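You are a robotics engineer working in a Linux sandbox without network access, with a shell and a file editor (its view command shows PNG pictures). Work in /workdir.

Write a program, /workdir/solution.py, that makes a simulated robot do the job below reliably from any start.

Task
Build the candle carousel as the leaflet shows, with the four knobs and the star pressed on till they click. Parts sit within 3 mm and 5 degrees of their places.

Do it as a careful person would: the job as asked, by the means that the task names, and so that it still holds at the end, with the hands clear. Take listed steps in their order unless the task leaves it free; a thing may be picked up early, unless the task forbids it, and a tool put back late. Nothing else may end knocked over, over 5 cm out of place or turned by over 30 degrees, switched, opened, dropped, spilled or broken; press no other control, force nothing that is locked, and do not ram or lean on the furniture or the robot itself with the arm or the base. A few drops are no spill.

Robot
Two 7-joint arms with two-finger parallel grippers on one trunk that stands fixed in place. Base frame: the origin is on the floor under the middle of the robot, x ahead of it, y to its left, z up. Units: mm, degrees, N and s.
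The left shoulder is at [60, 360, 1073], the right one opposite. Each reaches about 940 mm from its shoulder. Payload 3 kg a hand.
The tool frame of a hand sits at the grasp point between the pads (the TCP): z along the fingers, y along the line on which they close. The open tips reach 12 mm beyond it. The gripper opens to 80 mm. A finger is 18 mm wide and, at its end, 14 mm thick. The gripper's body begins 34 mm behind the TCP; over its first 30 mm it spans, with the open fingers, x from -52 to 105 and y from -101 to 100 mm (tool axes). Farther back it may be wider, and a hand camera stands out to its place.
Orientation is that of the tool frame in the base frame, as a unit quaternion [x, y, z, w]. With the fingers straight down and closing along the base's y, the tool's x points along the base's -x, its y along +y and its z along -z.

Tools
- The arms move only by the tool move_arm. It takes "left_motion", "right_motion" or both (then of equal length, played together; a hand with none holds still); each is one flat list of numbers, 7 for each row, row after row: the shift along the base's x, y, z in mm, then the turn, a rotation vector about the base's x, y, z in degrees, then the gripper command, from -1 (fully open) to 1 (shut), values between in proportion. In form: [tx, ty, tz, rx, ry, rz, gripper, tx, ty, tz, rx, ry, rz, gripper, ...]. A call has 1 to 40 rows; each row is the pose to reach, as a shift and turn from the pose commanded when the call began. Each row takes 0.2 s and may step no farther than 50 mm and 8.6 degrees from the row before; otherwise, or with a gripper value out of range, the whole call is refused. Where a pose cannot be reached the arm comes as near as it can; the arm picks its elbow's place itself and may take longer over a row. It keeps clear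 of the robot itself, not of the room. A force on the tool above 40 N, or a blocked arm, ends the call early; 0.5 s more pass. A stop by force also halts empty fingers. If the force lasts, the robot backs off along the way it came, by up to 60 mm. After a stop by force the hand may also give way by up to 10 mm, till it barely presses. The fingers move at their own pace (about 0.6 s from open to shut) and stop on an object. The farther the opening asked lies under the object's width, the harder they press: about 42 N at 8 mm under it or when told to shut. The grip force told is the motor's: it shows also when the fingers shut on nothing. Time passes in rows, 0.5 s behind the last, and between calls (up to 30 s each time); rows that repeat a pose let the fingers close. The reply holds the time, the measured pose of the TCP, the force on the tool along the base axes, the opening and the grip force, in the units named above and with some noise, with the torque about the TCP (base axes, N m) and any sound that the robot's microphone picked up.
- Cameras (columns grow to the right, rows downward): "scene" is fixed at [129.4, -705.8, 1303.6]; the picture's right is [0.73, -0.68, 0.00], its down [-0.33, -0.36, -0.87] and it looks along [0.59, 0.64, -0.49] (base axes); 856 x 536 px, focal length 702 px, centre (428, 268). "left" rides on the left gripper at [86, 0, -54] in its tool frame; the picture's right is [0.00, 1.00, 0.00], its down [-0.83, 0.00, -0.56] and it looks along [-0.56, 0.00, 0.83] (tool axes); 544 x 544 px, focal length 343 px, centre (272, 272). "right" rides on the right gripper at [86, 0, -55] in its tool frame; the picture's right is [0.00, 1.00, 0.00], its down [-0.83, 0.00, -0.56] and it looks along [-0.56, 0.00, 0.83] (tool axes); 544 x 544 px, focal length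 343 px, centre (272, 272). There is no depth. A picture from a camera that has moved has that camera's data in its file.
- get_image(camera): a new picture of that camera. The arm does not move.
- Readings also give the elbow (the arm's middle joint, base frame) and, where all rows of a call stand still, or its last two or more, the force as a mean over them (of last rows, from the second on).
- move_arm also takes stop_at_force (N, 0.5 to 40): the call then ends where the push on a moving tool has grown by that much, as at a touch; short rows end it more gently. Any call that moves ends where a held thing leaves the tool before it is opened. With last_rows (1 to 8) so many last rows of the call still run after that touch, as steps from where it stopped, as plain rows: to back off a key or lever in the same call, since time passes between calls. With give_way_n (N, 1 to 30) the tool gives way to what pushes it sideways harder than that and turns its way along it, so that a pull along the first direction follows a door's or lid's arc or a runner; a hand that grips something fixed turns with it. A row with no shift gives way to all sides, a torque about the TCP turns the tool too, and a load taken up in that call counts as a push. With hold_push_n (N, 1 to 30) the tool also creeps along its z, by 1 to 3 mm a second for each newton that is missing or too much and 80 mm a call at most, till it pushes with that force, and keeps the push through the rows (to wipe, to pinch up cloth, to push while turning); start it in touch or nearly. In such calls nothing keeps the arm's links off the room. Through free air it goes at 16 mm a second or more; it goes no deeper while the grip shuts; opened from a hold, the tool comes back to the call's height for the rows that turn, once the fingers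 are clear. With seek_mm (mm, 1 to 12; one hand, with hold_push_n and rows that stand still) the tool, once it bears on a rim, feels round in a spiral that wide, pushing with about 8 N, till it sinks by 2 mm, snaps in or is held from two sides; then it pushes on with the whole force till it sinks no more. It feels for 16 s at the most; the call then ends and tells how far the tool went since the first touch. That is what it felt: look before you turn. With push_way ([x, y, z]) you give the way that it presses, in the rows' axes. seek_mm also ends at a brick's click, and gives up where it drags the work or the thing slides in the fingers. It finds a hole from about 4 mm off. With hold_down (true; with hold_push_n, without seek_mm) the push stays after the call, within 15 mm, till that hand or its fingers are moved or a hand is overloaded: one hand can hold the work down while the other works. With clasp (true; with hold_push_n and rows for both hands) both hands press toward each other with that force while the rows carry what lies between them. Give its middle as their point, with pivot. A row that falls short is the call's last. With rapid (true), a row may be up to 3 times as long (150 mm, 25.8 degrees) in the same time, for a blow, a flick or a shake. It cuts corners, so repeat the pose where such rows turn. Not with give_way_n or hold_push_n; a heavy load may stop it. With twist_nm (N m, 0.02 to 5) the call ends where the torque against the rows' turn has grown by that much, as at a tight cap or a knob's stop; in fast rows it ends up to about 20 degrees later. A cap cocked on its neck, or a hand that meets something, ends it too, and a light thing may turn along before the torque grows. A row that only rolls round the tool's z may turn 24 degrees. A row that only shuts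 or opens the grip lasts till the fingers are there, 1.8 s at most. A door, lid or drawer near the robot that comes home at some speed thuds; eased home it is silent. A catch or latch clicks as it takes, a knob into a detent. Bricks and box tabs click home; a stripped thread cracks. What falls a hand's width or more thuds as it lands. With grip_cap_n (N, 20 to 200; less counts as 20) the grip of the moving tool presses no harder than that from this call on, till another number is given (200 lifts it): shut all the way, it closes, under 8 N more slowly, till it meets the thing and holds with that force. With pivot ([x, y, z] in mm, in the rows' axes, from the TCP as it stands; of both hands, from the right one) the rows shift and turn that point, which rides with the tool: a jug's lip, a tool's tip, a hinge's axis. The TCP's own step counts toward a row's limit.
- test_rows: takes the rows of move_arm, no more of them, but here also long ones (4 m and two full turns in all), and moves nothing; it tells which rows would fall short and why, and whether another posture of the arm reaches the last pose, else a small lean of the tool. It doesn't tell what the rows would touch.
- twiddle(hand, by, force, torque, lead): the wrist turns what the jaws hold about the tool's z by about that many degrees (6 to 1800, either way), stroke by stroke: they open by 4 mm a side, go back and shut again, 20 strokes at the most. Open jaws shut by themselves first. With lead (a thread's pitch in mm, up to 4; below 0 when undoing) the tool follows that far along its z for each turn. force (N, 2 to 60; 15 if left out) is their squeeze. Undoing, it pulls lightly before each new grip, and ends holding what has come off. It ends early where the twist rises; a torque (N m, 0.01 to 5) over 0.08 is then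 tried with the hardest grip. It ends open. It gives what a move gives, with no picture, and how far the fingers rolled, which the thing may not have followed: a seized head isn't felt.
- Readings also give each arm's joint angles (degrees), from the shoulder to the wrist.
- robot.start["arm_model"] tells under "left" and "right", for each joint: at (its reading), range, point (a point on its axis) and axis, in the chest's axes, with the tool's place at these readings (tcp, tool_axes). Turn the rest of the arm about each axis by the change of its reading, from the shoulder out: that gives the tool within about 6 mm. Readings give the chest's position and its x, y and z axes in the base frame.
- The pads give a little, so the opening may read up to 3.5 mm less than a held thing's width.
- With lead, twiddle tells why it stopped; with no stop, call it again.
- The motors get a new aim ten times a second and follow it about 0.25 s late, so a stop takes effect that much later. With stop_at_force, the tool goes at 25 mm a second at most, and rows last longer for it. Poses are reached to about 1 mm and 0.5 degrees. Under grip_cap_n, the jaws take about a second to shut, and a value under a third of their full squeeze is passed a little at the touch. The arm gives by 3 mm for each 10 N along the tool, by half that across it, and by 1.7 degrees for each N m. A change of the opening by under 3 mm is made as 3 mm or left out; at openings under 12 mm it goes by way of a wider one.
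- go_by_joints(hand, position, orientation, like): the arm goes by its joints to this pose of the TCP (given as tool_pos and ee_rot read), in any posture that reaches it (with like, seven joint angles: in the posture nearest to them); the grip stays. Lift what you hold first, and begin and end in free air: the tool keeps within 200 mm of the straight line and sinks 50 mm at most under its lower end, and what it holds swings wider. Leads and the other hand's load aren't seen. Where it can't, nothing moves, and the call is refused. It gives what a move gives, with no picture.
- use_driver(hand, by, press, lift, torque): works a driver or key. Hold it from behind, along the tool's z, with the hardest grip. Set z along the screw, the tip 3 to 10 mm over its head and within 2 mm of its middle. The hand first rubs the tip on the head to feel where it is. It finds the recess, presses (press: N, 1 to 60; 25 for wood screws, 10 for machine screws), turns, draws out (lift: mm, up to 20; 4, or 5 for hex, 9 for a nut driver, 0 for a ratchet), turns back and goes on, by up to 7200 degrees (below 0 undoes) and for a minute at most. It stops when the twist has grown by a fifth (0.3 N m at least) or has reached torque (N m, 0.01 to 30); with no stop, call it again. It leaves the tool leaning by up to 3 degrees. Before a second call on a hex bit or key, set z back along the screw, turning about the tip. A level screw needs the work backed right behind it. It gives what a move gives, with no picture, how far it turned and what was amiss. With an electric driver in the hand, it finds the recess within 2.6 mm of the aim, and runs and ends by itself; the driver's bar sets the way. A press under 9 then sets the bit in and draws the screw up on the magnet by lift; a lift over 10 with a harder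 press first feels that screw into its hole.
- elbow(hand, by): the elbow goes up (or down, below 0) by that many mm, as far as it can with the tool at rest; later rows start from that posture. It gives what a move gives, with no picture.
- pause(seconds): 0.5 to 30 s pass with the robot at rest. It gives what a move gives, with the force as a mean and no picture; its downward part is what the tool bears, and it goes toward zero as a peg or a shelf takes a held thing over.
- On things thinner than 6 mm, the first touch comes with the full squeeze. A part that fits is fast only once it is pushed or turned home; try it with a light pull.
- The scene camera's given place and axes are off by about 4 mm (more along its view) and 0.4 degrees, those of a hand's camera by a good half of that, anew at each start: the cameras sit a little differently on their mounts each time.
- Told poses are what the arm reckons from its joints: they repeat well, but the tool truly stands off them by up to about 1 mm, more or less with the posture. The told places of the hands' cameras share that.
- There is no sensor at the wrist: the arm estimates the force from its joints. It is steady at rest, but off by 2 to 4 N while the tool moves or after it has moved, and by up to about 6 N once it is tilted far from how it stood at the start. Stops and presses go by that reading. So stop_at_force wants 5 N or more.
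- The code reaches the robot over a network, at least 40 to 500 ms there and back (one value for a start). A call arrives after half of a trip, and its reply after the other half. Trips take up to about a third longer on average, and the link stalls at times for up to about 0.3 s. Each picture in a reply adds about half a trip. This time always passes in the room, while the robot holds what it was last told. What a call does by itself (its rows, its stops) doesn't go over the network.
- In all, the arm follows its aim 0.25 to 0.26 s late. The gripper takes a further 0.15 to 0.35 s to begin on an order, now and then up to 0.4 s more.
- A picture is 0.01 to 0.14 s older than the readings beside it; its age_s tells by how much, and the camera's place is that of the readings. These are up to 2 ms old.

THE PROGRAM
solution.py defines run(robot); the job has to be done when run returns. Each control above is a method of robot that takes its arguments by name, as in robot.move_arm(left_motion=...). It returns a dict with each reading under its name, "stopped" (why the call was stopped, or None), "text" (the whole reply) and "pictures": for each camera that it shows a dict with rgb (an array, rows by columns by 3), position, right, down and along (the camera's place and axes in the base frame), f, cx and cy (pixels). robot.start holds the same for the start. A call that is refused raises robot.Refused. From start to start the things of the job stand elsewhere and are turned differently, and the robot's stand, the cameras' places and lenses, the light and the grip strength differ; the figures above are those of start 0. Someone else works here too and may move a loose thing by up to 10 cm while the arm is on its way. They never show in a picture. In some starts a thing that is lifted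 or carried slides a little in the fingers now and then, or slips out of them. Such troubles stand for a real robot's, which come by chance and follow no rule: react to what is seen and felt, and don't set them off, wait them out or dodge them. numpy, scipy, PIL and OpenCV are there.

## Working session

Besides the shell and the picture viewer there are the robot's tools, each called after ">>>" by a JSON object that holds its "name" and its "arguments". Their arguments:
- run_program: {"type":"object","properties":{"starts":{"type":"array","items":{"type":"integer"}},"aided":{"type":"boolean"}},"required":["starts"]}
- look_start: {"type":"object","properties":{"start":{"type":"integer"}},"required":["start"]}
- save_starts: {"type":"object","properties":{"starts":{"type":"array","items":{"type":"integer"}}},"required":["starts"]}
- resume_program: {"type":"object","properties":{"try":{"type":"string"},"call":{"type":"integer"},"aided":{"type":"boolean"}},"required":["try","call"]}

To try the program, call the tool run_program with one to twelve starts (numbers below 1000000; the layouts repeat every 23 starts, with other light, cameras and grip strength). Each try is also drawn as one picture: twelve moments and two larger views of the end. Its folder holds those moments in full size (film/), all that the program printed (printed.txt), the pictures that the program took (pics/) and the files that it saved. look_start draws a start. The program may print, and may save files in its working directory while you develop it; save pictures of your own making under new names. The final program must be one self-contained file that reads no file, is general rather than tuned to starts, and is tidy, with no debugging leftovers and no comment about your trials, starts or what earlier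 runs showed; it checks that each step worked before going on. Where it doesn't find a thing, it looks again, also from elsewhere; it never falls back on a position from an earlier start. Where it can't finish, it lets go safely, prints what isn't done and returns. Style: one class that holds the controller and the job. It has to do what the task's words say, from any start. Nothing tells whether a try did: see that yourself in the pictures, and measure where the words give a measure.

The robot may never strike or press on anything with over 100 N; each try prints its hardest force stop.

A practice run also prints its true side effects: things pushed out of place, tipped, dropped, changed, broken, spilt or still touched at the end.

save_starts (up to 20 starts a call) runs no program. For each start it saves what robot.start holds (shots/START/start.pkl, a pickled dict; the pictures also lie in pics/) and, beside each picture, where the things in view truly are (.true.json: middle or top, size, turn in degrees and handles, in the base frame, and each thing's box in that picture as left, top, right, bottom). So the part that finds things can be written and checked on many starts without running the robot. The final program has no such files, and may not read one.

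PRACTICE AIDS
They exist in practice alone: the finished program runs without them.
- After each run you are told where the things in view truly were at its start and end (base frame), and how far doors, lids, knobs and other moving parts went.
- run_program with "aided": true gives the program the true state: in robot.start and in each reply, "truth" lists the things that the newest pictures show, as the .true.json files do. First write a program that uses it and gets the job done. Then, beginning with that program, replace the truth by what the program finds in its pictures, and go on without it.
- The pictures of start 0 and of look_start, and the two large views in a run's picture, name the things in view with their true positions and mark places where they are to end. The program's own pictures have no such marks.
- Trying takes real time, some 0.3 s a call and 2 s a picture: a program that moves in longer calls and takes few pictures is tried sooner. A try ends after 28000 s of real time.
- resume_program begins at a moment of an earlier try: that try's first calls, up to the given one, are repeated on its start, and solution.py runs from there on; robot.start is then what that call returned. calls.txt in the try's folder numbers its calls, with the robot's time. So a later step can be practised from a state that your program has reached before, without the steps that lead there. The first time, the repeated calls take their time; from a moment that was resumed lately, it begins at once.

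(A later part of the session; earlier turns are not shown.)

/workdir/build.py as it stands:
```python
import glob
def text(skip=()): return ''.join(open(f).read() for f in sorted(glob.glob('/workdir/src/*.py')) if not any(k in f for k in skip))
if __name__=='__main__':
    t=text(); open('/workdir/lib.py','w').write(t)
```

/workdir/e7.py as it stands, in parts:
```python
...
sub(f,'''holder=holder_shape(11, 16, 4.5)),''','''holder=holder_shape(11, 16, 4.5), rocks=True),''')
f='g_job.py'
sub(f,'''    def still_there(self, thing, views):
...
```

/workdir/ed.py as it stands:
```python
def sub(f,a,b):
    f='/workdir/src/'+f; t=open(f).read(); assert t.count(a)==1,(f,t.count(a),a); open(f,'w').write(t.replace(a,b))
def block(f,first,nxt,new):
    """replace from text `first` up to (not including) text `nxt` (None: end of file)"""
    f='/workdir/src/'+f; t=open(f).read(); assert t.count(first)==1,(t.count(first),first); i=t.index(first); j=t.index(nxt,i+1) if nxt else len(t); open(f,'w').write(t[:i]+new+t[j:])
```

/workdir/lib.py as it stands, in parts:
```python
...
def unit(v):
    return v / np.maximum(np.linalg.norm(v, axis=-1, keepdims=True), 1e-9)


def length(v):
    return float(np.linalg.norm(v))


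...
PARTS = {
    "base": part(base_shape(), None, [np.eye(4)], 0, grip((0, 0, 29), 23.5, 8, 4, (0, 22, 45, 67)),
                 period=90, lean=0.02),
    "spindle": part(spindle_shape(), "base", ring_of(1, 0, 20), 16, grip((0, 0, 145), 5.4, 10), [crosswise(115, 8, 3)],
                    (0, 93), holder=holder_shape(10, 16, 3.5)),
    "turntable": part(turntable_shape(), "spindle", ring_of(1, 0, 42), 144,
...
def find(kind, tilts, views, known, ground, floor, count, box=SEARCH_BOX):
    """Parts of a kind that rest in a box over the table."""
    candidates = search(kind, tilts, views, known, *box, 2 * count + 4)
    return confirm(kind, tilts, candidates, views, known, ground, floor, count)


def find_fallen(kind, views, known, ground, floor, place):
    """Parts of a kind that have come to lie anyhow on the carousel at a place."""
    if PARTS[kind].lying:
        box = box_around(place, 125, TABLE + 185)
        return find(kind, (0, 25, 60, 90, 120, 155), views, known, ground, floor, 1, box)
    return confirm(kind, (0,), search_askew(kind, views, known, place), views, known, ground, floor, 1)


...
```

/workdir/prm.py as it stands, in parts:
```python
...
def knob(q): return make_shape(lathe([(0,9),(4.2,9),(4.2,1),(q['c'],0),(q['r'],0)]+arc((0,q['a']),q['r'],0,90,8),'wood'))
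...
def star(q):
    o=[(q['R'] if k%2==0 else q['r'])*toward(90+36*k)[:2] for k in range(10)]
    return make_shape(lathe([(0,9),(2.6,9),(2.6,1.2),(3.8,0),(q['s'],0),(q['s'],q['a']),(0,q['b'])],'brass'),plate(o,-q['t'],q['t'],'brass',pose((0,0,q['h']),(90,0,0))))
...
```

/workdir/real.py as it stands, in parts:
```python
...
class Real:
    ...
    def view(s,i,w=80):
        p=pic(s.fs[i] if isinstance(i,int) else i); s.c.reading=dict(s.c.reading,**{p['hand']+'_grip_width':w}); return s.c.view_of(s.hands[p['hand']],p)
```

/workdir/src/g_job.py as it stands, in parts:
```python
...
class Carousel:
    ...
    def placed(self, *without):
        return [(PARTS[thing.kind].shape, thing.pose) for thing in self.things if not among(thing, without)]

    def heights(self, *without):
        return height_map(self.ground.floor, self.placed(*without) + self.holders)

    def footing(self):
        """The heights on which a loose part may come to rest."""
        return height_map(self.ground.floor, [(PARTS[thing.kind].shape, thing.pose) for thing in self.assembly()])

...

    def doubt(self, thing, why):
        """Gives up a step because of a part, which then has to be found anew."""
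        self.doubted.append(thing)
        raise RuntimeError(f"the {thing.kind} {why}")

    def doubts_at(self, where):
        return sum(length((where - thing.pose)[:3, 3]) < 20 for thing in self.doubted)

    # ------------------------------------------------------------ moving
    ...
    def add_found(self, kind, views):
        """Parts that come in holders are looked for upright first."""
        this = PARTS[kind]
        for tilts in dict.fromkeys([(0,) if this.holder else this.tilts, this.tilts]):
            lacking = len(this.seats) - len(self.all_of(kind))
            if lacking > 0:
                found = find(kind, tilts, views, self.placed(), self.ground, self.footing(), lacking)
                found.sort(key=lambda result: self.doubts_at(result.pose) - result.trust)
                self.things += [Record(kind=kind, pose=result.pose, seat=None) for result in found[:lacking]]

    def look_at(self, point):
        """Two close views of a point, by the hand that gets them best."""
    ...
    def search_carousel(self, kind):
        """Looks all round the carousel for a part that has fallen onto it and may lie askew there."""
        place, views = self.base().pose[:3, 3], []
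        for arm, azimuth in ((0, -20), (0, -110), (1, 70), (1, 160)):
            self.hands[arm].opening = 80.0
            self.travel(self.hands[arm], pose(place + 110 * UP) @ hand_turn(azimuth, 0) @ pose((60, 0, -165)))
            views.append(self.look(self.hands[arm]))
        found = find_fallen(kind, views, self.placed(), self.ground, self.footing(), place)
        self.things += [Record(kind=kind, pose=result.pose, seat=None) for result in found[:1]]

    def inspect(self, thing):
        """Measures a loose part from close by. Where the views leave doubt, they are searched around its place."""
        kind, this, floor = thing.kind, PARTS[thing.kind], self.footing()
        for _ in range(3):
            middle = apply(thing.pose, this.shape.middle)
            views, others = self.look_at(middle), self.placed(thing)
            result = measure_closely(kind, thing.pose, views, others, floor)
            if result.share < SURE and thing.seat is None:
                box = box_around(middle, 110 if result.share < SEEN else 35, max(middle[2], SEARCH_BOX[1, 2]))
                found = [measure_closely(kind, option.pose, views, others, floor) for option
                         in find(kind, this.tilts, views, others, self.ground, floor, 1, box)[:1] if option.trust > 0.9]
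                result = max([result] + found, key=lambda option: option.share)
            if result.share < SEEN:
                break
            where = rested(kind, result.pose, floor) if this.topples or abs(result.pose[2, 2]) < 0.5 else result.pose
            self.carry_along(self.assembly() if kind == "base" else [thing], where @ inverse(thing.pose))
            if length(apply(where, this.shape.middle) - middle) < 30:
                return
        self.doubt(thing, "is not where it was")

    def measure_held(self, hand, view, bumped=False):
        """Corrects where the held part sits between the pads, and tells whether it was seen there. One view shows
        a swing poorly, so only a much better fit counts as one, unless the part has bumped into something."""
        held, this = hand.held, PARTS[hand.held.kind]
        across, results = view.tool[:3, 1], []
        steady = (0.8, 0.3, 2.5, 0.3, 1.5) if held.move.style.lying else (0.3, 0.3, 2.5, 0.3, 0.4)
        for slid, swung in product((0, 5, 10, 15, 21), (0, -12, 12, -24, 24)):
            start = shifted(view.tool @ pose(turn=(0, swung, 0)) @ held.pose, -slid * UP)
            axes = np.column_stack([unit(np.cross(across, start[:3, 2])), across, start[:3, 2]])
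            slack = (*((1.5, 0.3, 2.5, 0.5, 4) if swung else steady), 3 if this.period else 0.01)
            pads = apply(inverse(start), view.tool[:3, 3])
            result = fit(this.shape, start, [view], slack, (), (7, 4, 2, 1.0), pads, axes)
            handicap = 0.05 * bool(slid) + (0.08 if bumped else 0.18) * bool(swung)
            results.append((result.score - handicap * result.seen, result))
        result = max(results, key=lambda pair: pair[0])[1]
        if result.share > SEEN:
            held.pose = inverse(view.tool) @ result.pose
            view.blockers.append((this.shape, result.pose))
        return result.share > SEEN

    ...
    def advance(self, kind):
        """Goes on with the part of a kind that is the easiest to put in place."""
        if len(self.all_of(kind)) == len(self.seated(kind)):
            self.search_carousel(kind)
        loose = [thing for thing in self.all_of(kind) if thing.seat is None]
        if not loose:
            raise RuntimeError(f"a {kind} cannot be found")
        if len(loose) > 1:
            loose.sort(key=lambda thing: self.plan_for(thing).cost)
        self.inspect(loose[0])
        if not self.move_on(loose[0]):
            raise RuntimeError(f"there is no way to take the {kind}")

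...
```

View /workdir/v/m.png

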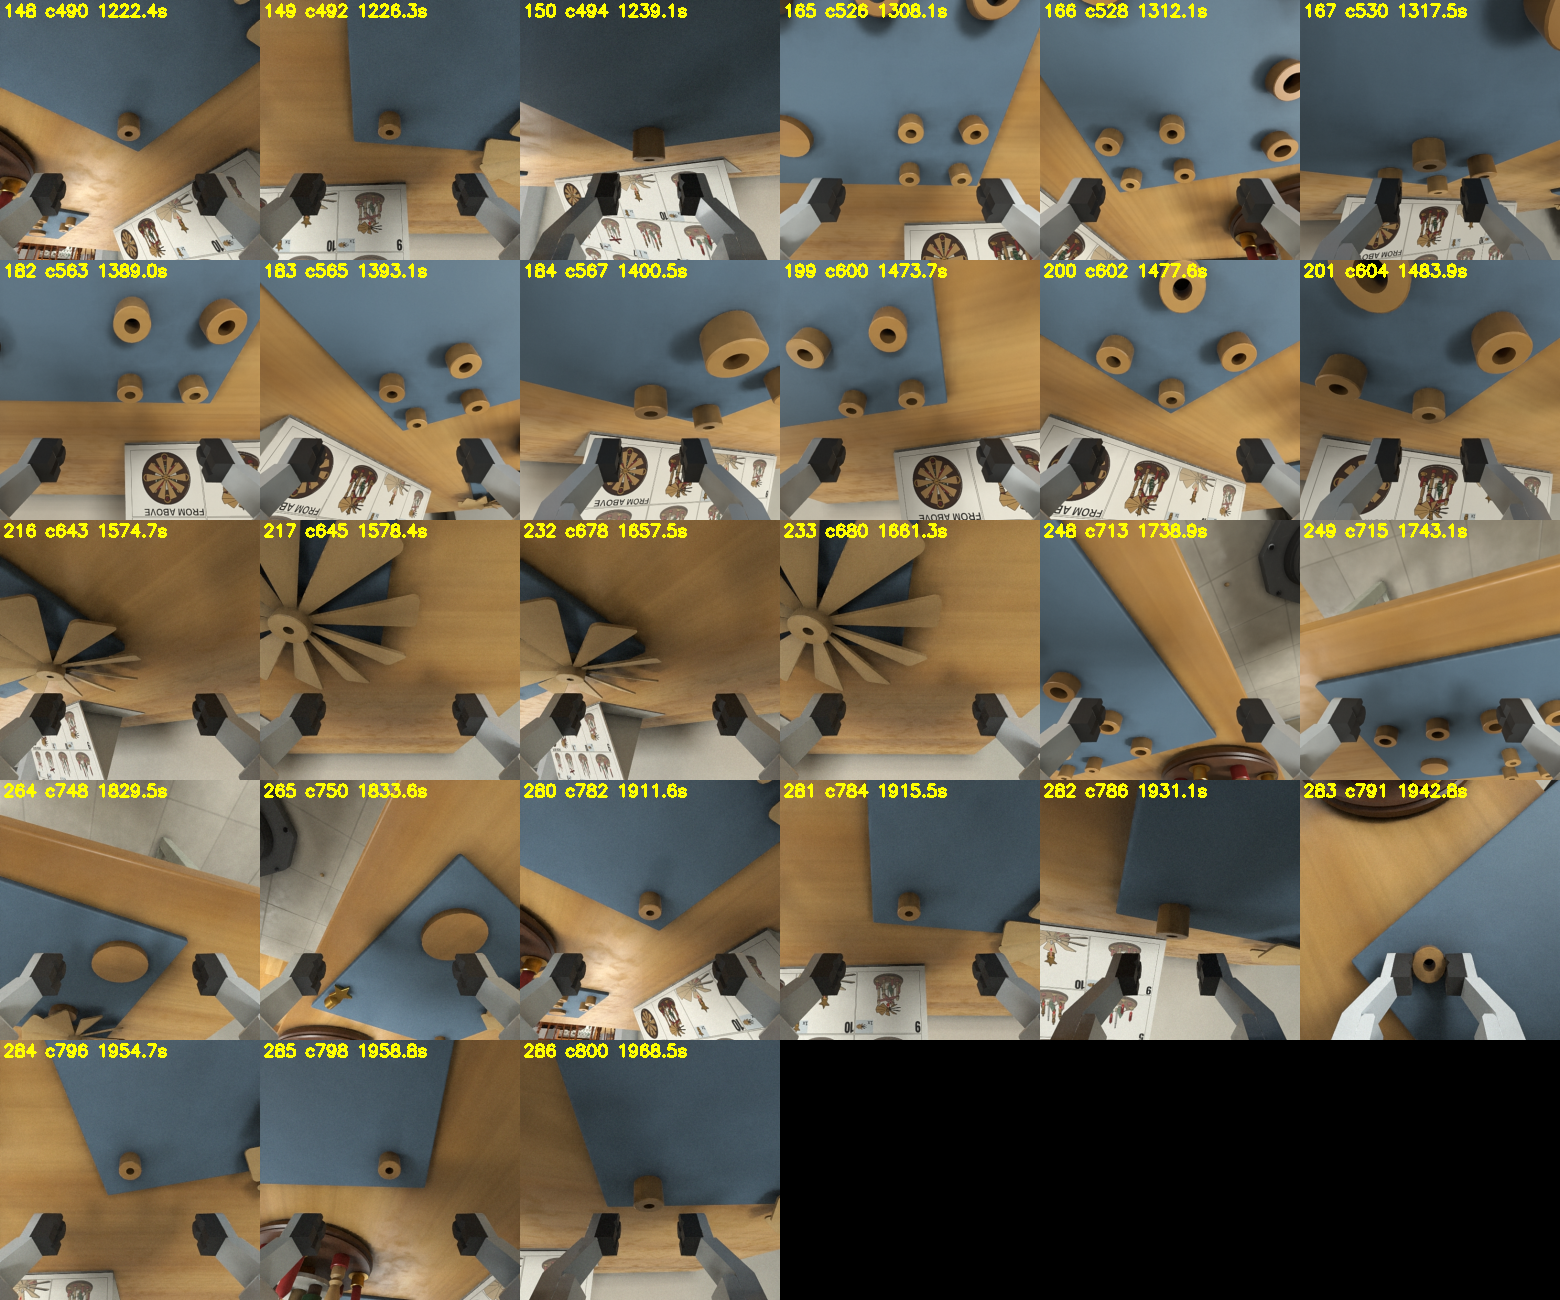

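```bash
cd /workdir && python - <<'E'
from ed import sub
g='g_job.py'
sub(g,'''    def heights(self, *without):''','''    def others_than(self, kind, *without):
        """What a part must not be mistaken for. An empty holder looks much like a knob."""
        return self.placed(*without) + ([] if PARTS[kind].holder else self.holders)

    def heights(self, *without):''')
sub(g,'''    def doubt(self, thing, why):
        """Gives up a step because of a part, which then has to be found anew."""
        self.doubted.append(thing)
''','''    def doubt(self, thing, why, weight=0.1):
        """Gives up a step because of a part, which then has to be found anew. Its place loses trust by weight."""
        thing.distrust = weight
        self.doubted.append(thing)
''')
sub(g,'''    def doubts_at(self, where):
        return sum(length((where - thing.pose)[:3, 3]) < 20 for thing in self.doubted)
''','''    def trust_in(self, find):
        near = [thing for thing in self.doubted if length((find.pose - thing.pose)[:3, 3]) < 25]
        return find.trust - sum(thing.distrust for thing in near)
''')
sub(g,'''                found = find(kind, tilts, views, self.placed(), self.ground, self.footing(), lacking)
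                found.sort(key=lambda result: self.doubts_at(result.pose) - result.trust)
                self.things += [Record(kind=kind, pose=result.pose, seat=None) for result in found[:lacking]]
''','''                found = find(kind, tilts, views, self.others_than(kind), self.ground, self.footing(), lacking)
                best = sorted(found, key=self.trust_in, reverse=True)[:lacking]
                self.things += [Record(kind=kind, pose=one.pose, seat=None) for one in best if self.trust_in(one) > 0.6]
''')
sub(g,'''        found = find_fallen(kind, views, self.placed(), self.ground, self.footing(), place)''','''        found = find_fallen(kind, views, self.others_than(kind), self.ground, self.footing(), place)''')
sub(g,'''            views, others = self.look_at(middle), self.placed(thing)''','''            views, others = self.look_at(middle), self.others_than(kind, thing)''')
sub(g,'''        self.doubt(thing, "is not where it was")''','''        self.doubt(thing, "is not where it was", 0.35)''')
sub(g,'''        a swing poorly, so only a much better fit counts as one, unless the part has bumped into something."""''','''        a swing poorly, so only a much better fit counts as one, unless the part has bumped into something.
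        From straight above, a slide does not show on a knob or the star. None is assumed then, lest it be let go high."""''')
sub(g,'''        for slid, swung in product((0, 5, 10, 15, 21), (0, -12, 12, -24, 24)):''','''        from_above = this.clicks and unit((view.tool - view.pose)[:3, 3])[2] < -0.8
        for slid, swung in product((0,) if from_above else (0, 5, 10, 15, 21), (0, -12, 12, -24, 24)):''')
sub(g,'''        if not loose:
            raise RuntimeError(f"a {kind} cannot be found")''','''        if not loose:
            self.doubted = []
            raise RuntimeError(f"a {kind} cannot be found")''')
sub(g,'''            raise RuntimeError(f"there is no way to take the {kind}")''','''            self.doubt(loose[0], "lies where there is no way to take it")''')
E
python build.py; grep -n "doubted" src/g_job.py; awk 'length>120{print FILENAME":"$0}' src/*.py
```

```text
23:        self.things, self.holders, self.doubted, self.tried = [], [], [], []
96:        self.doubted.append(thing)
100:        near = [thing for thing in self.doubted if length((find.pose - thing.pose)[:3, 3]) < 25]
222:        views, known = [], [thing for thing in self.things if thing.seat is None and not among(thing, self.doubted)]
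229:                if among(thing, self.doubted) or not self.still_there(thing, views):
254:            if not (among(thing, self.doubted) or self.still_there(thing, [view])):
641:            self.doubted = []
src/g_job.py:        From straight above, a slide does not show on a knob or the star. None is assumed then, lest it be let go high."""
```

```bash
cd /workdir; wc -l src/*.py; grep -n "From straight above" src/*.py; grep -n "def trust_in" -A14 src/*.py; cat stub.py; cat summ.sh
```

```text
    83 src/a_head.py
   140 src/b_shapes.py
   184 src/c_parts.py
   163 src/d_vision.py
   268 src/e_search.py
   374 src/f_room.py
   750 src/g_job.py
  1962 total
src/g_job.py:324:        From straight above, a slide does not show on a knob or the star. None is assumed then, lest it be let go high."""
src/g_job.py:99:    def trust_in(self, find):
src/g_job.py-100-        near = [thing for thing in self.doubted if length((find.pose - thing.pose)[:3, 3]) < 25]
src/g_job.py-101-        return find.trust - sum(thing.distrust for thing in near)
src/g_job.py-102-
src/g_job.py-103-    # ------------------------------------------------------------ moving
src/g_job.py-104-
src/g_job.py-105-    def tool(self, hand):
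src/g_job.py-106-        turn = Rotation.from_quat(self.reading[hand.name + "_ee_rot"]).as_matrix()
src/g_job.py-107-        return pose(self.reading[hand.name + "_tool_pos"], turn)
src/g_job.py-108-
src/g_job.py-109-    def width(self, hand):
src/g_job.py-110-        return self.reading[hand.name + "_grip_width"]
src/g_job.py-111-
src/g_job.py-112-    def off(self, hand, goal):
src/g_job.py-113-        return length(self.tool(hand)[:3, 3] - goal[:3, 3])
import sys; sys.path.insert(0,'/workdir')
from harness import run
#!/bin/bash
for d in runs/$1_*; do echo "$d snaps $(grep -c "'heard': '[^']*\(snap\|click\)" $d/log.txt) press $(grep -c '> press_on_top' $d/log.txt) seek $(grep -c seek_mm $d/log.txt) shove $(grep -c '> shove' $d/log.txt) setdown $(grep -c '> set_down' $d/log.txt) slips $(grep -c 'left the tool' $d/log.txt) heard: $(grep -o "'heard': '[^']*'" $d/log.txt | cut -c11-50 | sort | uniq -c | tr -s ' \n' ' ')"; done
```

```bash
cd /workdir; sed -n 1,400p src/g_job.py
```

```text
# ---------------------------------------------------------------- the controller and the job

SEARCH_ORDER = ("turntable", "fan", "brace", "spindle", "pillar", "candle", "tree", "star", "knob")
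SURVEYS = ([(570, 460, 0), (720, 460, -15), (720, 260, 0), (570, 260, 0), (570, 60, 10), (720, 60, 0)],
           [(540, 520, -35), (660, 560, -60), (700, 340, -50), (560, 180, 40), (690, 150, 50), (600, -20, 30)])
SEEN, SURE = 0.28, 0.45
REST_JOINTS = [0, -25, 0, 147, 0, 58, 0]


def among(thing, things):
    return any(thing is other for other in things)


class Carousel:
    """Finds the parts and puts them together with both arms."""

    def __init__(self, robot):
        self.robot, self.reading = robot, robot.start
        self.hands = [self.make_hand("left", 1), self.make_hand("right", -1)]
        self.shoulders = [hand.shoulder for hand in self.hands]
        self.things, self.holders, self.doubted, self.tried = [], [], [], []
        self.ground = Record(floor=np.full(MAP_SIZE[::-1], TABLE, np.float32), leaflet=None)
        self.base_in_reach, self.unchecked, self.snapped, self.early_moves, self.misses = False, [], False, 0, 0

    def make_hand(self, name, side):
        start = self.robot.start
        hand = Record(name=name, side=side, opening=80.0, held=None, mount=None, balance=None,
                      rest=pose((450, 450 * side, 1050)) @ DOWN,
                      shoulder=np.add(start["chest position"], start["arm_model"][name]["point"][0]))
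        hand.camera_offset = start["pictures"][name]["position"] - (self.tool(hand) @ CAMERA)[:3, 3]
        return hand

    # ------------------------------------------------------------ what stands where

    def all_of(self, kind):
        return [thing for thing in self.things if thing.kind == kind]

    def base(self):
        if not self.all_of("base"):
            raise RuntimeError("the base cannot be found")
        return self.all_of("base")[0]

    def seated(self, kind):
        return [thing for thing in self.all_of(kind) if thing.seat is not None]

    def placed(self, *without):
        return [(PARTS[thing.kind].shape, thing.pose) for thing in self.things if not among(thing, without)]

    def others_than(self, kind, *without):
        """What a part must not be mistaken for. An empty holder looks much like a knob."""
        return self.placed(*without) + ([] if PARTS[kind].holder else self.holders)

    def heights(self, *without):
        return height_map(self.ground.floor, self.placed(*without) + self.holders)

    def footing(self):
        """The heights on which a loose part may come to rest."""
        return height_map(self.ground.floor, [(PARTS[thing.kind].shape, thing.pose) for thing in self.assembly()])

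    def seat_pose(self, kind, seat):
        return (self.seated("turntable")[0] if kind == "tree" else self.base()).pose @ PARTS[kind].seats[seat]

    def free_seats(self, kind):
        taken = [thing.seat for thing in self.seated(kind)]
        return [seat for seat in range(len(PARTS[kind].seats)) if seat not in taken]

    def carry_along(self, things, change):
        for thing in things:
            thing.pose = change @ thing.pose

    def assembly(self):
        return [thing for thing in self.things if thing.seat is not None]

    def exposed(self):
        """The seated parts that can still fall or be knocked out of their seats."""
        return [] if self.seated("brace") else self.seated("tree") + self.seated("candle") + self.seated("pillar")

    def forget(self, thing):
        self.things = [other for other in self.things if other is not thing]

    def foreseen(self, kind, base_pose):
        """The job as it will stand when the turn of a kind of part has come."""
        later, earlier = copy(self), list(PARTS)[:list(PARTS).index(kind)]
        later.things = [Record(kind="base", pose=base_pose, seat=0)]
        later.things += [thing for thing in self.things if thing.kind not in earlier]
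        for name in earlier[1:]:
            for seat in later.free_seats(name):
                later.things.append(Record(kind=name, pose=later.seat_pose(name, seat), seat=seat))
        return later

    def doubt(self, thing, why, weight=0.1):
        """Gives up a step because of a part, which then has to be found anew. Its place loses trust by weight."""
        thing.distrust = weight
        self.doubted.append(thing)
        raise RuntimeError(f"the {thing.kind} {why}")

    def trust_in(self, find):
        near = [thing for thing in self.doubted if length((find.pose - thing.pose)[:3, 3]) < 25]
        return find.trust - sum(thing.distrust for thing in near)

    # ------------------------------------------------------------ moving

    def tool(self, hand):
        turn = Rotation.from_quat(self.reading[hand.name + "_ee_rot"]).as_matrix()
        return pose(self.reading[hand.name + "_tool_pos"], turn)

    def width(self, hand):
        return self.reading[hand.name + "_grip_width"]

    def off(self, hand, goal):
        return length(self.tool(hand)[:3, 3] - goal[:3, 3])

    def listen(self, reply):
        self.snapped |= any(sound in reply.get("heard", "") for sound in ("snap", "click"))

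    def follow(self, hand, tools, **guard):
        """Plays tool poses as rows. Tells whether it got through them without being stopped."""
        while tools:
            start, rows = self.tool(hand), []
            tools = between(start, tools[0], 45, 7.5) + tools[1:]
            for tool in tools[:40]:
                turn = turn_of(tool[:3, :3] @ start[:3, :3].T)
                if length(turn) > 100:
                    break
                rows += [*(tool[:3, 3] - start[:3, 3]), *turn, 1 - hand.opening / 40]
            self.reading = self.robot.move_arm(**{hand.name + "_motion": [float(value) for value in rows]}, **guard)
            self.listen(self.reading)
            if hand.held and (self.width(hand) < 0.8 or "left the tool" in (self.reading["stopped"] or "")):
                kind, hand.held = hand.held.kind, None
                raise RuntimeError(f"the {kind} slipped out of the hand")
            if self.reading["stopped"]:
                return False
            tools = tools[len(rows) // 7:]
        return True

    def slide(self, hand, goal, step=20.0, **guard):
        return self.follow(hand, between(self.tool(hand), goal, step, step / 3) + [goal], **guard)

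    def feel_to(self, hand, goal, slow_from=12.0, force=7.0):
        """Goes to a pose, slowly at the end, and stops at a touch. Tells whether it touched nothing."""
        way = between(self.tool(hand), goal, 1.25, 1.0)
        quick = max(len(way) - int(slow_from / 1.25), 0)
        return self.follow(hand, way[3:quick:4] + way[quick:] + [goal], stop_at_force=force)

    def rise(self, hand, height, step=12.0):
        self.slide(hand, shifted(self.tool(hand), height * UP), step)

    def set_opening(self, hand, opening):
        hand.opening = opening
        self.follow(hand, [self.tool(hand)] * 3)

    def bulk(self, hand):
        """Points on the hand and on what it holds, in the tool frame, with room for that to slide down."""
        points = hand_points(int(max(hand.opening, self.width(hand))))
        if not hand.held:
            return points
        skin = apply(hand.held.pose, PARTS[hand.held.kind].shape.skin)
        return np.vstack([points, skin, skin + (0, 0, 16)])

    def elbow_swing(self, hand):
        return abs(self.reading[hand.name + "_joint angles"][2])

    def transit(self, hand, goal):
        """Goes over everything to where the way down to a pose begins. Tells whether the arm got there."""
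        way = route(hand.shoulder, self.heights(), self.tool(hand), goal, self.bulk(hand))
        if not self.follow(hand, way + way[-1:]):
            raise RuntimeError(f"the {hand.name} arm was stopped on its way")
        return self.off(hand, way[-1]) < 4 and length(turn_of(inverse(way[-1]) @ self.tool(hand))) < 3

    def park(self, hand):
        """Takes a hand out of the way, in a plain posture: over many moves an arm drifts to its joints' limits."""
        there = self.off(hand, hand.rest) < 20 or self.transit(hand, hand.rest)
        if not there or self.elbow_swing(hand) > 20:
            self.reading = self.robot.go_by_joints(hand=hand.name, position=hand.rest[:3, 3].tolist(),
                                                   orientation=[0, 1, 0, 0], like=REST_JOINTS)

    def travel(self, hand, goal):
        """A transit for which the other hand first makes room. If it falls short, it is made anew from rest."""
        self.park(self.hands[1] if hand is self.hands[0] else self.hands[0])
        if not self.transit(hand, goal):
            self.park(hand)
            if not self.transit(hand, goal):
                raise RuntimeError(f"the {hand.name} arm did not reach its pose")
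        if self.elbow_swing(hand) > 40:
            self.reading = self.robot.elbow(hand=hand.name, by=300)

    # ------------------------------------------------------------ looking

    def picture(self, hand):
        reply = self.robot.get_image(camera=hand.name)
        self.listen(reply)
        return reply["pictures"][hand.name]

    def view_of(self, hand, picture):
        tool = shifted(told_pose(picture), -hand.camera_offset) @ inverse(CAMERA)
        view = make_view(picture, tool @ hand.mount, tool, self.width(hand))
        if hand.balance:
            add_colours(view, hand.balance)
        return view

    def look(self, hand):
        return self.view_of(hand, self.picture(hand))

    def survey(self, stations):
        """Views of the whole table. The first ones also give each camera's mount and colour cast."""
        views = []
        for hand in self.hands:
            hand.opening, pictures = 80.0, []
            for x, y, azimuth in stations:
                self.travel(hand, pose((x, hand.side * y + 30, 990)) @ hand_turn(hand.side * azimuth, 0))
                pictures.append(self.picture(hand))
            if hand.mount is None:
                hand.mount = camera_mount(pictures)
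                hand.balance = colour_balance([self.view_of(hand, picture) for picture in pictures])
            views += [self.view_of(hand, picture) for picture in pictures]
        return views

    def take_stock(self):
        """Checks the parts that are known and finds the others, with a second round of views if some are missing."""
        views, known = [], [thing for thing in self.things if thing.seat is None and not among(thing, self.doubted)]
        for stations in SURVEYS:
            views += self.survey(stations)
            self.ground, self.things = read_table(views, self.ground), self.assembly()
            self.find_base(views)
            self.things += known
            for thing in self.exposed() + known:
                if among(thing, self.doubted) or not self.still_there(thing, views):
                    self.forget(thing)
                    self.unchecked += [thing] * (thing.seat is not None)
            for thing in self.unchecked:
                if thing.seat in self.free_seats(thing.kind):
                    thing.pose = self.seat_pose(thing.kind, thing.seat)
                    self.check_seat(thing)
            for kind in SEARCH_ORDER:
                self.add_found(kind, views)
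            if all(len(self.all_of(kind)) >= len(PARTS[kind].seats) for kind in PARTS):
                break
        if not self.holders:
            self.holders = [(PARTS[thing.kind].holder, pose(thing.pose[:3, 3])) for thing in self.things
                            if PARTS[thing.kind].holder and thing.seat is None and thing.pose[2, 2] > 0.9]

    def still_there(self, thing, views):
        """Whether the views show a part where it was, or hide that place. A single view has to be clearer."""
        middle = apply(thing.pose, PARTS[thing.kind].shape.middle)
        result = measure(thing.kind, thing.pose, best_views(views, middle, 4), beside(self.placed(thing), middle))
        share, seen = (0.22, 60) if len(views) > 1 else (0.16, 120)
        return result.share > share or result.seen < seen

    def review(self, view):
        """Gives up the step if a view shows that a part has left the seat that it was in."""
        for thing in self.exposed():
            if not (among(thing, self.doubted) or self.still_there(thing, [view])):
                self.doubt(thing, "has left its seat")

    def find_base(self, views):
        """Finds the base, and with it whatever has been put on it."""
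        starts = [where for _, where in search("base", (0,), views, (), *SEARCH_BOX, 2)]
        last, load, results = self.base().pose if self.things else np.eye(4), self.placed()[1:], []
        for start in starts + [last] * bool(self.things):
            start = max(start @ turns_about(4), key=lambda turned: turned[:3, 0] @ last[:3, 0])
            others = [(shape, start @ inverse(last) @ where) for shape, where in load]
            results.append(measure("base", start, best_views(views, start[:3, 3], 4), others))
        best = max(results, key=lambda result: result.score, default=None)
        if best and best.share > 0.22:
            self.things = self.things or [Record(kind="base", pose=last, seat=0)]
            self.carry_along(self.things, best.pose @ inverse(last))

    def add_found(self, kind, views):
        """Parts that come in holders are looked for upright first."""
        this = PARTS[kind]
        for tilts in dict.fromkeys([(0,) if this.holder else this.tilts, this.tilts]):
            lacking = len(this.seats) - len(self.all_of(kind))
            if lacking > 0:
                found = find(kind, tilts, views, self.others_than(kind), self.ground, self.footing(), lacking)
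                best = sorted(found, key=self.trust_in, reverse=True)[:lacking]
                self.things += [Record(kind=kind, pose=one.pose, seat=None) for one in best if self.trust_in(one) > 0.6]

    def look_at(self, point):
        """Two close views of a point, by the hand that gets them best."""
        top, views = self.heights(), []
        options = [(outlooks(hand.shoulder, top, point), hand) for hand in self.hands]
        best, hand = min(options, key=lambda option: option[0].cost)
        hand.opening = 80.0
        for tool in sorted(best.tools, key=lambda tool: self.off(hand, tool)):
            self.travel(hand, tool)
            views.append(self.look(hand))
        return views

    def search_carousel(self, kind):
        """Looks all round the carousel for a part that has fallen onto it and may lie askew there."""
        place, views = self.base().pose[:3, 3], []
        for arm, azimuth in ((0, -20), (0, -110), (1, 70), (1, 160)):
            self.hands[arm].opening = 80.0
            self.travel(self.hands[arm], pose(place + 110 * UP) @ hand_turn(azimuth, 0) @ pose((60, 0, -165)))
            views.append(self.look(self.hands[arm]))
        found = find_fallen(kind, views, self.others_than(kind), self.ground, self.footing(), place)
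        self.things += [Record(kind=kind, pose=result.pose, seat=None) for result in found[:1]]

    def inspect(self, thing):
        """Measures a loose part from close by. Where the views leave doubt, they are searched around its place."""
        kind, this, floor = thing.kind, PARTS[thing.kind], self.footing()
        for _ in range(3):
            middle = apply(thing.pose, this.shape.middle)
            views, others = self.look_at(middle), self.others_than(kind, thing)
            result = measure_closely(kind, thing.pose, views, others, floor)
            if result.share < SURE and thing.seat is None:
                box = box_around(middle, 110 if result.share < SEEN else 35, max(middle[2], SEARCH_BOX[1, 2]))
                found = [measure_closely(kind, option.pose, views, others, floor) for option
                         in find(kind, this.tilts, views, others, self.ground, floor, 1, box)[:1] if option.trust > 0.9]
                result = max([result] + found, key=lambda option: option.share)
            if result.share < SEEN:
                break
            where = rested(kind, result.pose, floor) if this.topples or abs(result.pose[2, 2]) < 0.5 else result.pose
            self.carry_along(self.assembly() if kind == "base" else [thing], where @ inverse(thing.pose))
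            if length(apply(where, this.shape.middle) - middle) < 30:
                return
        self.doubt(thing, "is not where it was", 0.35)

    def measure_held(self, hand, view, bumped=False):
        """Corrects where the held part sits between the pads, and tells whether it was seen there. One view shows
        a swing poorly, so only a much better fit counts as one, unless the part has bumped into something.
        From straight above, a slide does not show on a knob or the star. None is assumed then, lest it be let go high."""
        held, this = hand.held, PARTS[hand.held.kind]
        across, results = view.tool[:3, 1], []
        steady = (0.8, 0.3, 2.5, 0.3, 1.5) if held.move.style.lying else (0.3, 0.3, 2.5, 0.3, 0.4)
        from_above = this.clicks and unit((view.tool - view.pose)[:3, 3])[2] < -0.8
        for slid, swung in product((0,) if from_above else (0, 5, 10, 15, 21), (0, -12, 12, -24, 24)):
            start = shifted(view.tool @ pose(turn=(0, swung, 0)) @ held.pose, -slid * UP)
            axes = np.column_stack([unit(np.cross(across, start[:3, 2])), across, start[:3, 2]])
            slack = (*((1.5, 0.3, 2.5, 0.5, 4) if swung else steady), 3 if this.period else 0.01)
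            pads = apply(inverse(start), view.tool[:3, 3])
            result = fit(this.shape, start, [view], slack, (), (7, 4, 2, 1.0), pads, axes)
            handicap = 0.05 * bool(slid) + (0.08 if bumped else 0.18) * bool(swung)
            results.append((result.score - handicap * result.seen, result))
        result = max(results, key=lambda pair: pair[0])[1]
        if result.share > SEEN:
            held.pose = inverse(view.tool) @ result.pose
            view.blockers.append((this.shape, result.pose))
        return result.share > SEEN

    def gauge_upright(self, hand):
        """Notes where the camera sees a gripped part that still stands upright, so that it can tell a lean later."""
        view, held = self.look(hand), hand.held
        across = unit(view.tool[:3, 1] * (1, 1, 0))
        result = fit(PARTS[held.kind].shape, set_upright(view.tool @ held.pose), [view], (1, 1, 1, 0.5, 0.01, 0.01),
                     self.placed() + self.holders, axes=np.column_stack([np.cross(across, UP), across, UP]))
        if result.share > SEEN:
            held.pose = inverse(view.tool) @ result.pose

    def overhang(self, hand, seat):
        """By how much a part that is in its seat, and still held, leans over at the height of the pads."""
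        view, held = self.look(hand), hand.held
        start, pads = view.tool @ held.pose, inverse(held.pose)[:3, 3]
        result = max((fit(PARTS[held.kind].shape, shifted(start, slid * UP), [view], (0.05, 0.05, 2.5, 3, 3, 0.01),
                          self.placed(), (7, 4, 2, 1.0), pads) for slid in (0, seat[2, 3] - start[2, 3])),
                     key=lambda option: option.score)
        return result.pose[:3, 2] * (1, 1, 0) * (pads[2] - 12) * (result.share > SEEN)

    def follow_base(self, view):
        """Follows the base, and all that is on it, if a view shows it shifted a little."""
        base, shape, others = self.base(), PARTS["base"].shape, self.placed(self.base())
        rough = max((fit(shape, level(base.pose, yaw), [view], (5, 5, 0.02, 0.01, 0.01, 5), others, (reach, 5, 2.5))
                     for yaw, reach in ((0, 5), (0, 16), (-5, 12), (5, 12))), key=lambda option: option.score)
        result = fit(shape, rough.pose, [view], (3, 3, 3, 0.01, 0.01, 2), others, (6, 3, 1.8, 1.0))
        if result.share > SEEN:
            self.carry_along(self.assembly(), level(result.pose) @ inverse(base.pose))
        return result.share > SEEN or result.seen < 300

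    def shift_of(self, group, frame, views):
        """Whether views show a group of seated parts, and how it is shifted and turned about the spindle."""
        spins = group[0].kind in ("turntable", "fan")
        shape = make_shape(*[moved(piece, inverse(frame) @ thing.pose)
                             for thing in group for piece in PARTS[thing.kind].shape.pieces])
        slack, yaws = (0.8, 0.8, 0.5, 0.5, 0.5, 6 if spins else 0.7), range(-27, 28, 9) if spins else (0,)
        result = max((fit(shape, frame @ standing((0, 0, 0), yaw), views, slack, self.placed(*group), pivot=(0, 0, 0))
                      for yaw in yaws), key=lambda option: option.score)
        return result.share > SEEN, result.pose @ inverse(frame) if result.share > SEEN else np.eye(4)

    def follow_turntable(self, views):
        group = self.seated("turntable") + self.seated("tree")
        self.carry_along(group, self.shift_of(group, group[0].pose, views)[1])

    def measure_seat(self, kind, seat, view):
        """The seat's pose as its host shows it. A flat view does not tell how far off the host is."""
        base_seen, host_seen, shift = self.follow_base(view), False, np.eye(4)
        if kind == "tree":
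            self.follow_turntable([view])
        hosts, expected = self.seated(PARTS[kind].host), self.seat_pose(kind, seat)
        if hosts[0].kind not in ("base", "turntable"):
            host_seen, shift = self.shift_of(hosts, hosts[0].pose if len(hosts) == 1 else self.base().pose, [view])
        if not (base_seen or host_seen):
            raise RuntimeError("the base is not where it was")
        seen, sight = shift @ expected, unit(expected[:3, 3] - view.pose[:3, 3])
        return seen if sight[2] < -0.5 else shifted(seen, sight * (sight @ (expected - seen)[:3, 3]))

    def stands_at(self, thing, views):
        """How far above its seat the views show a part, or None if it is not there. Its turn is taken from them."""
        if thing.kind == "tree":
```

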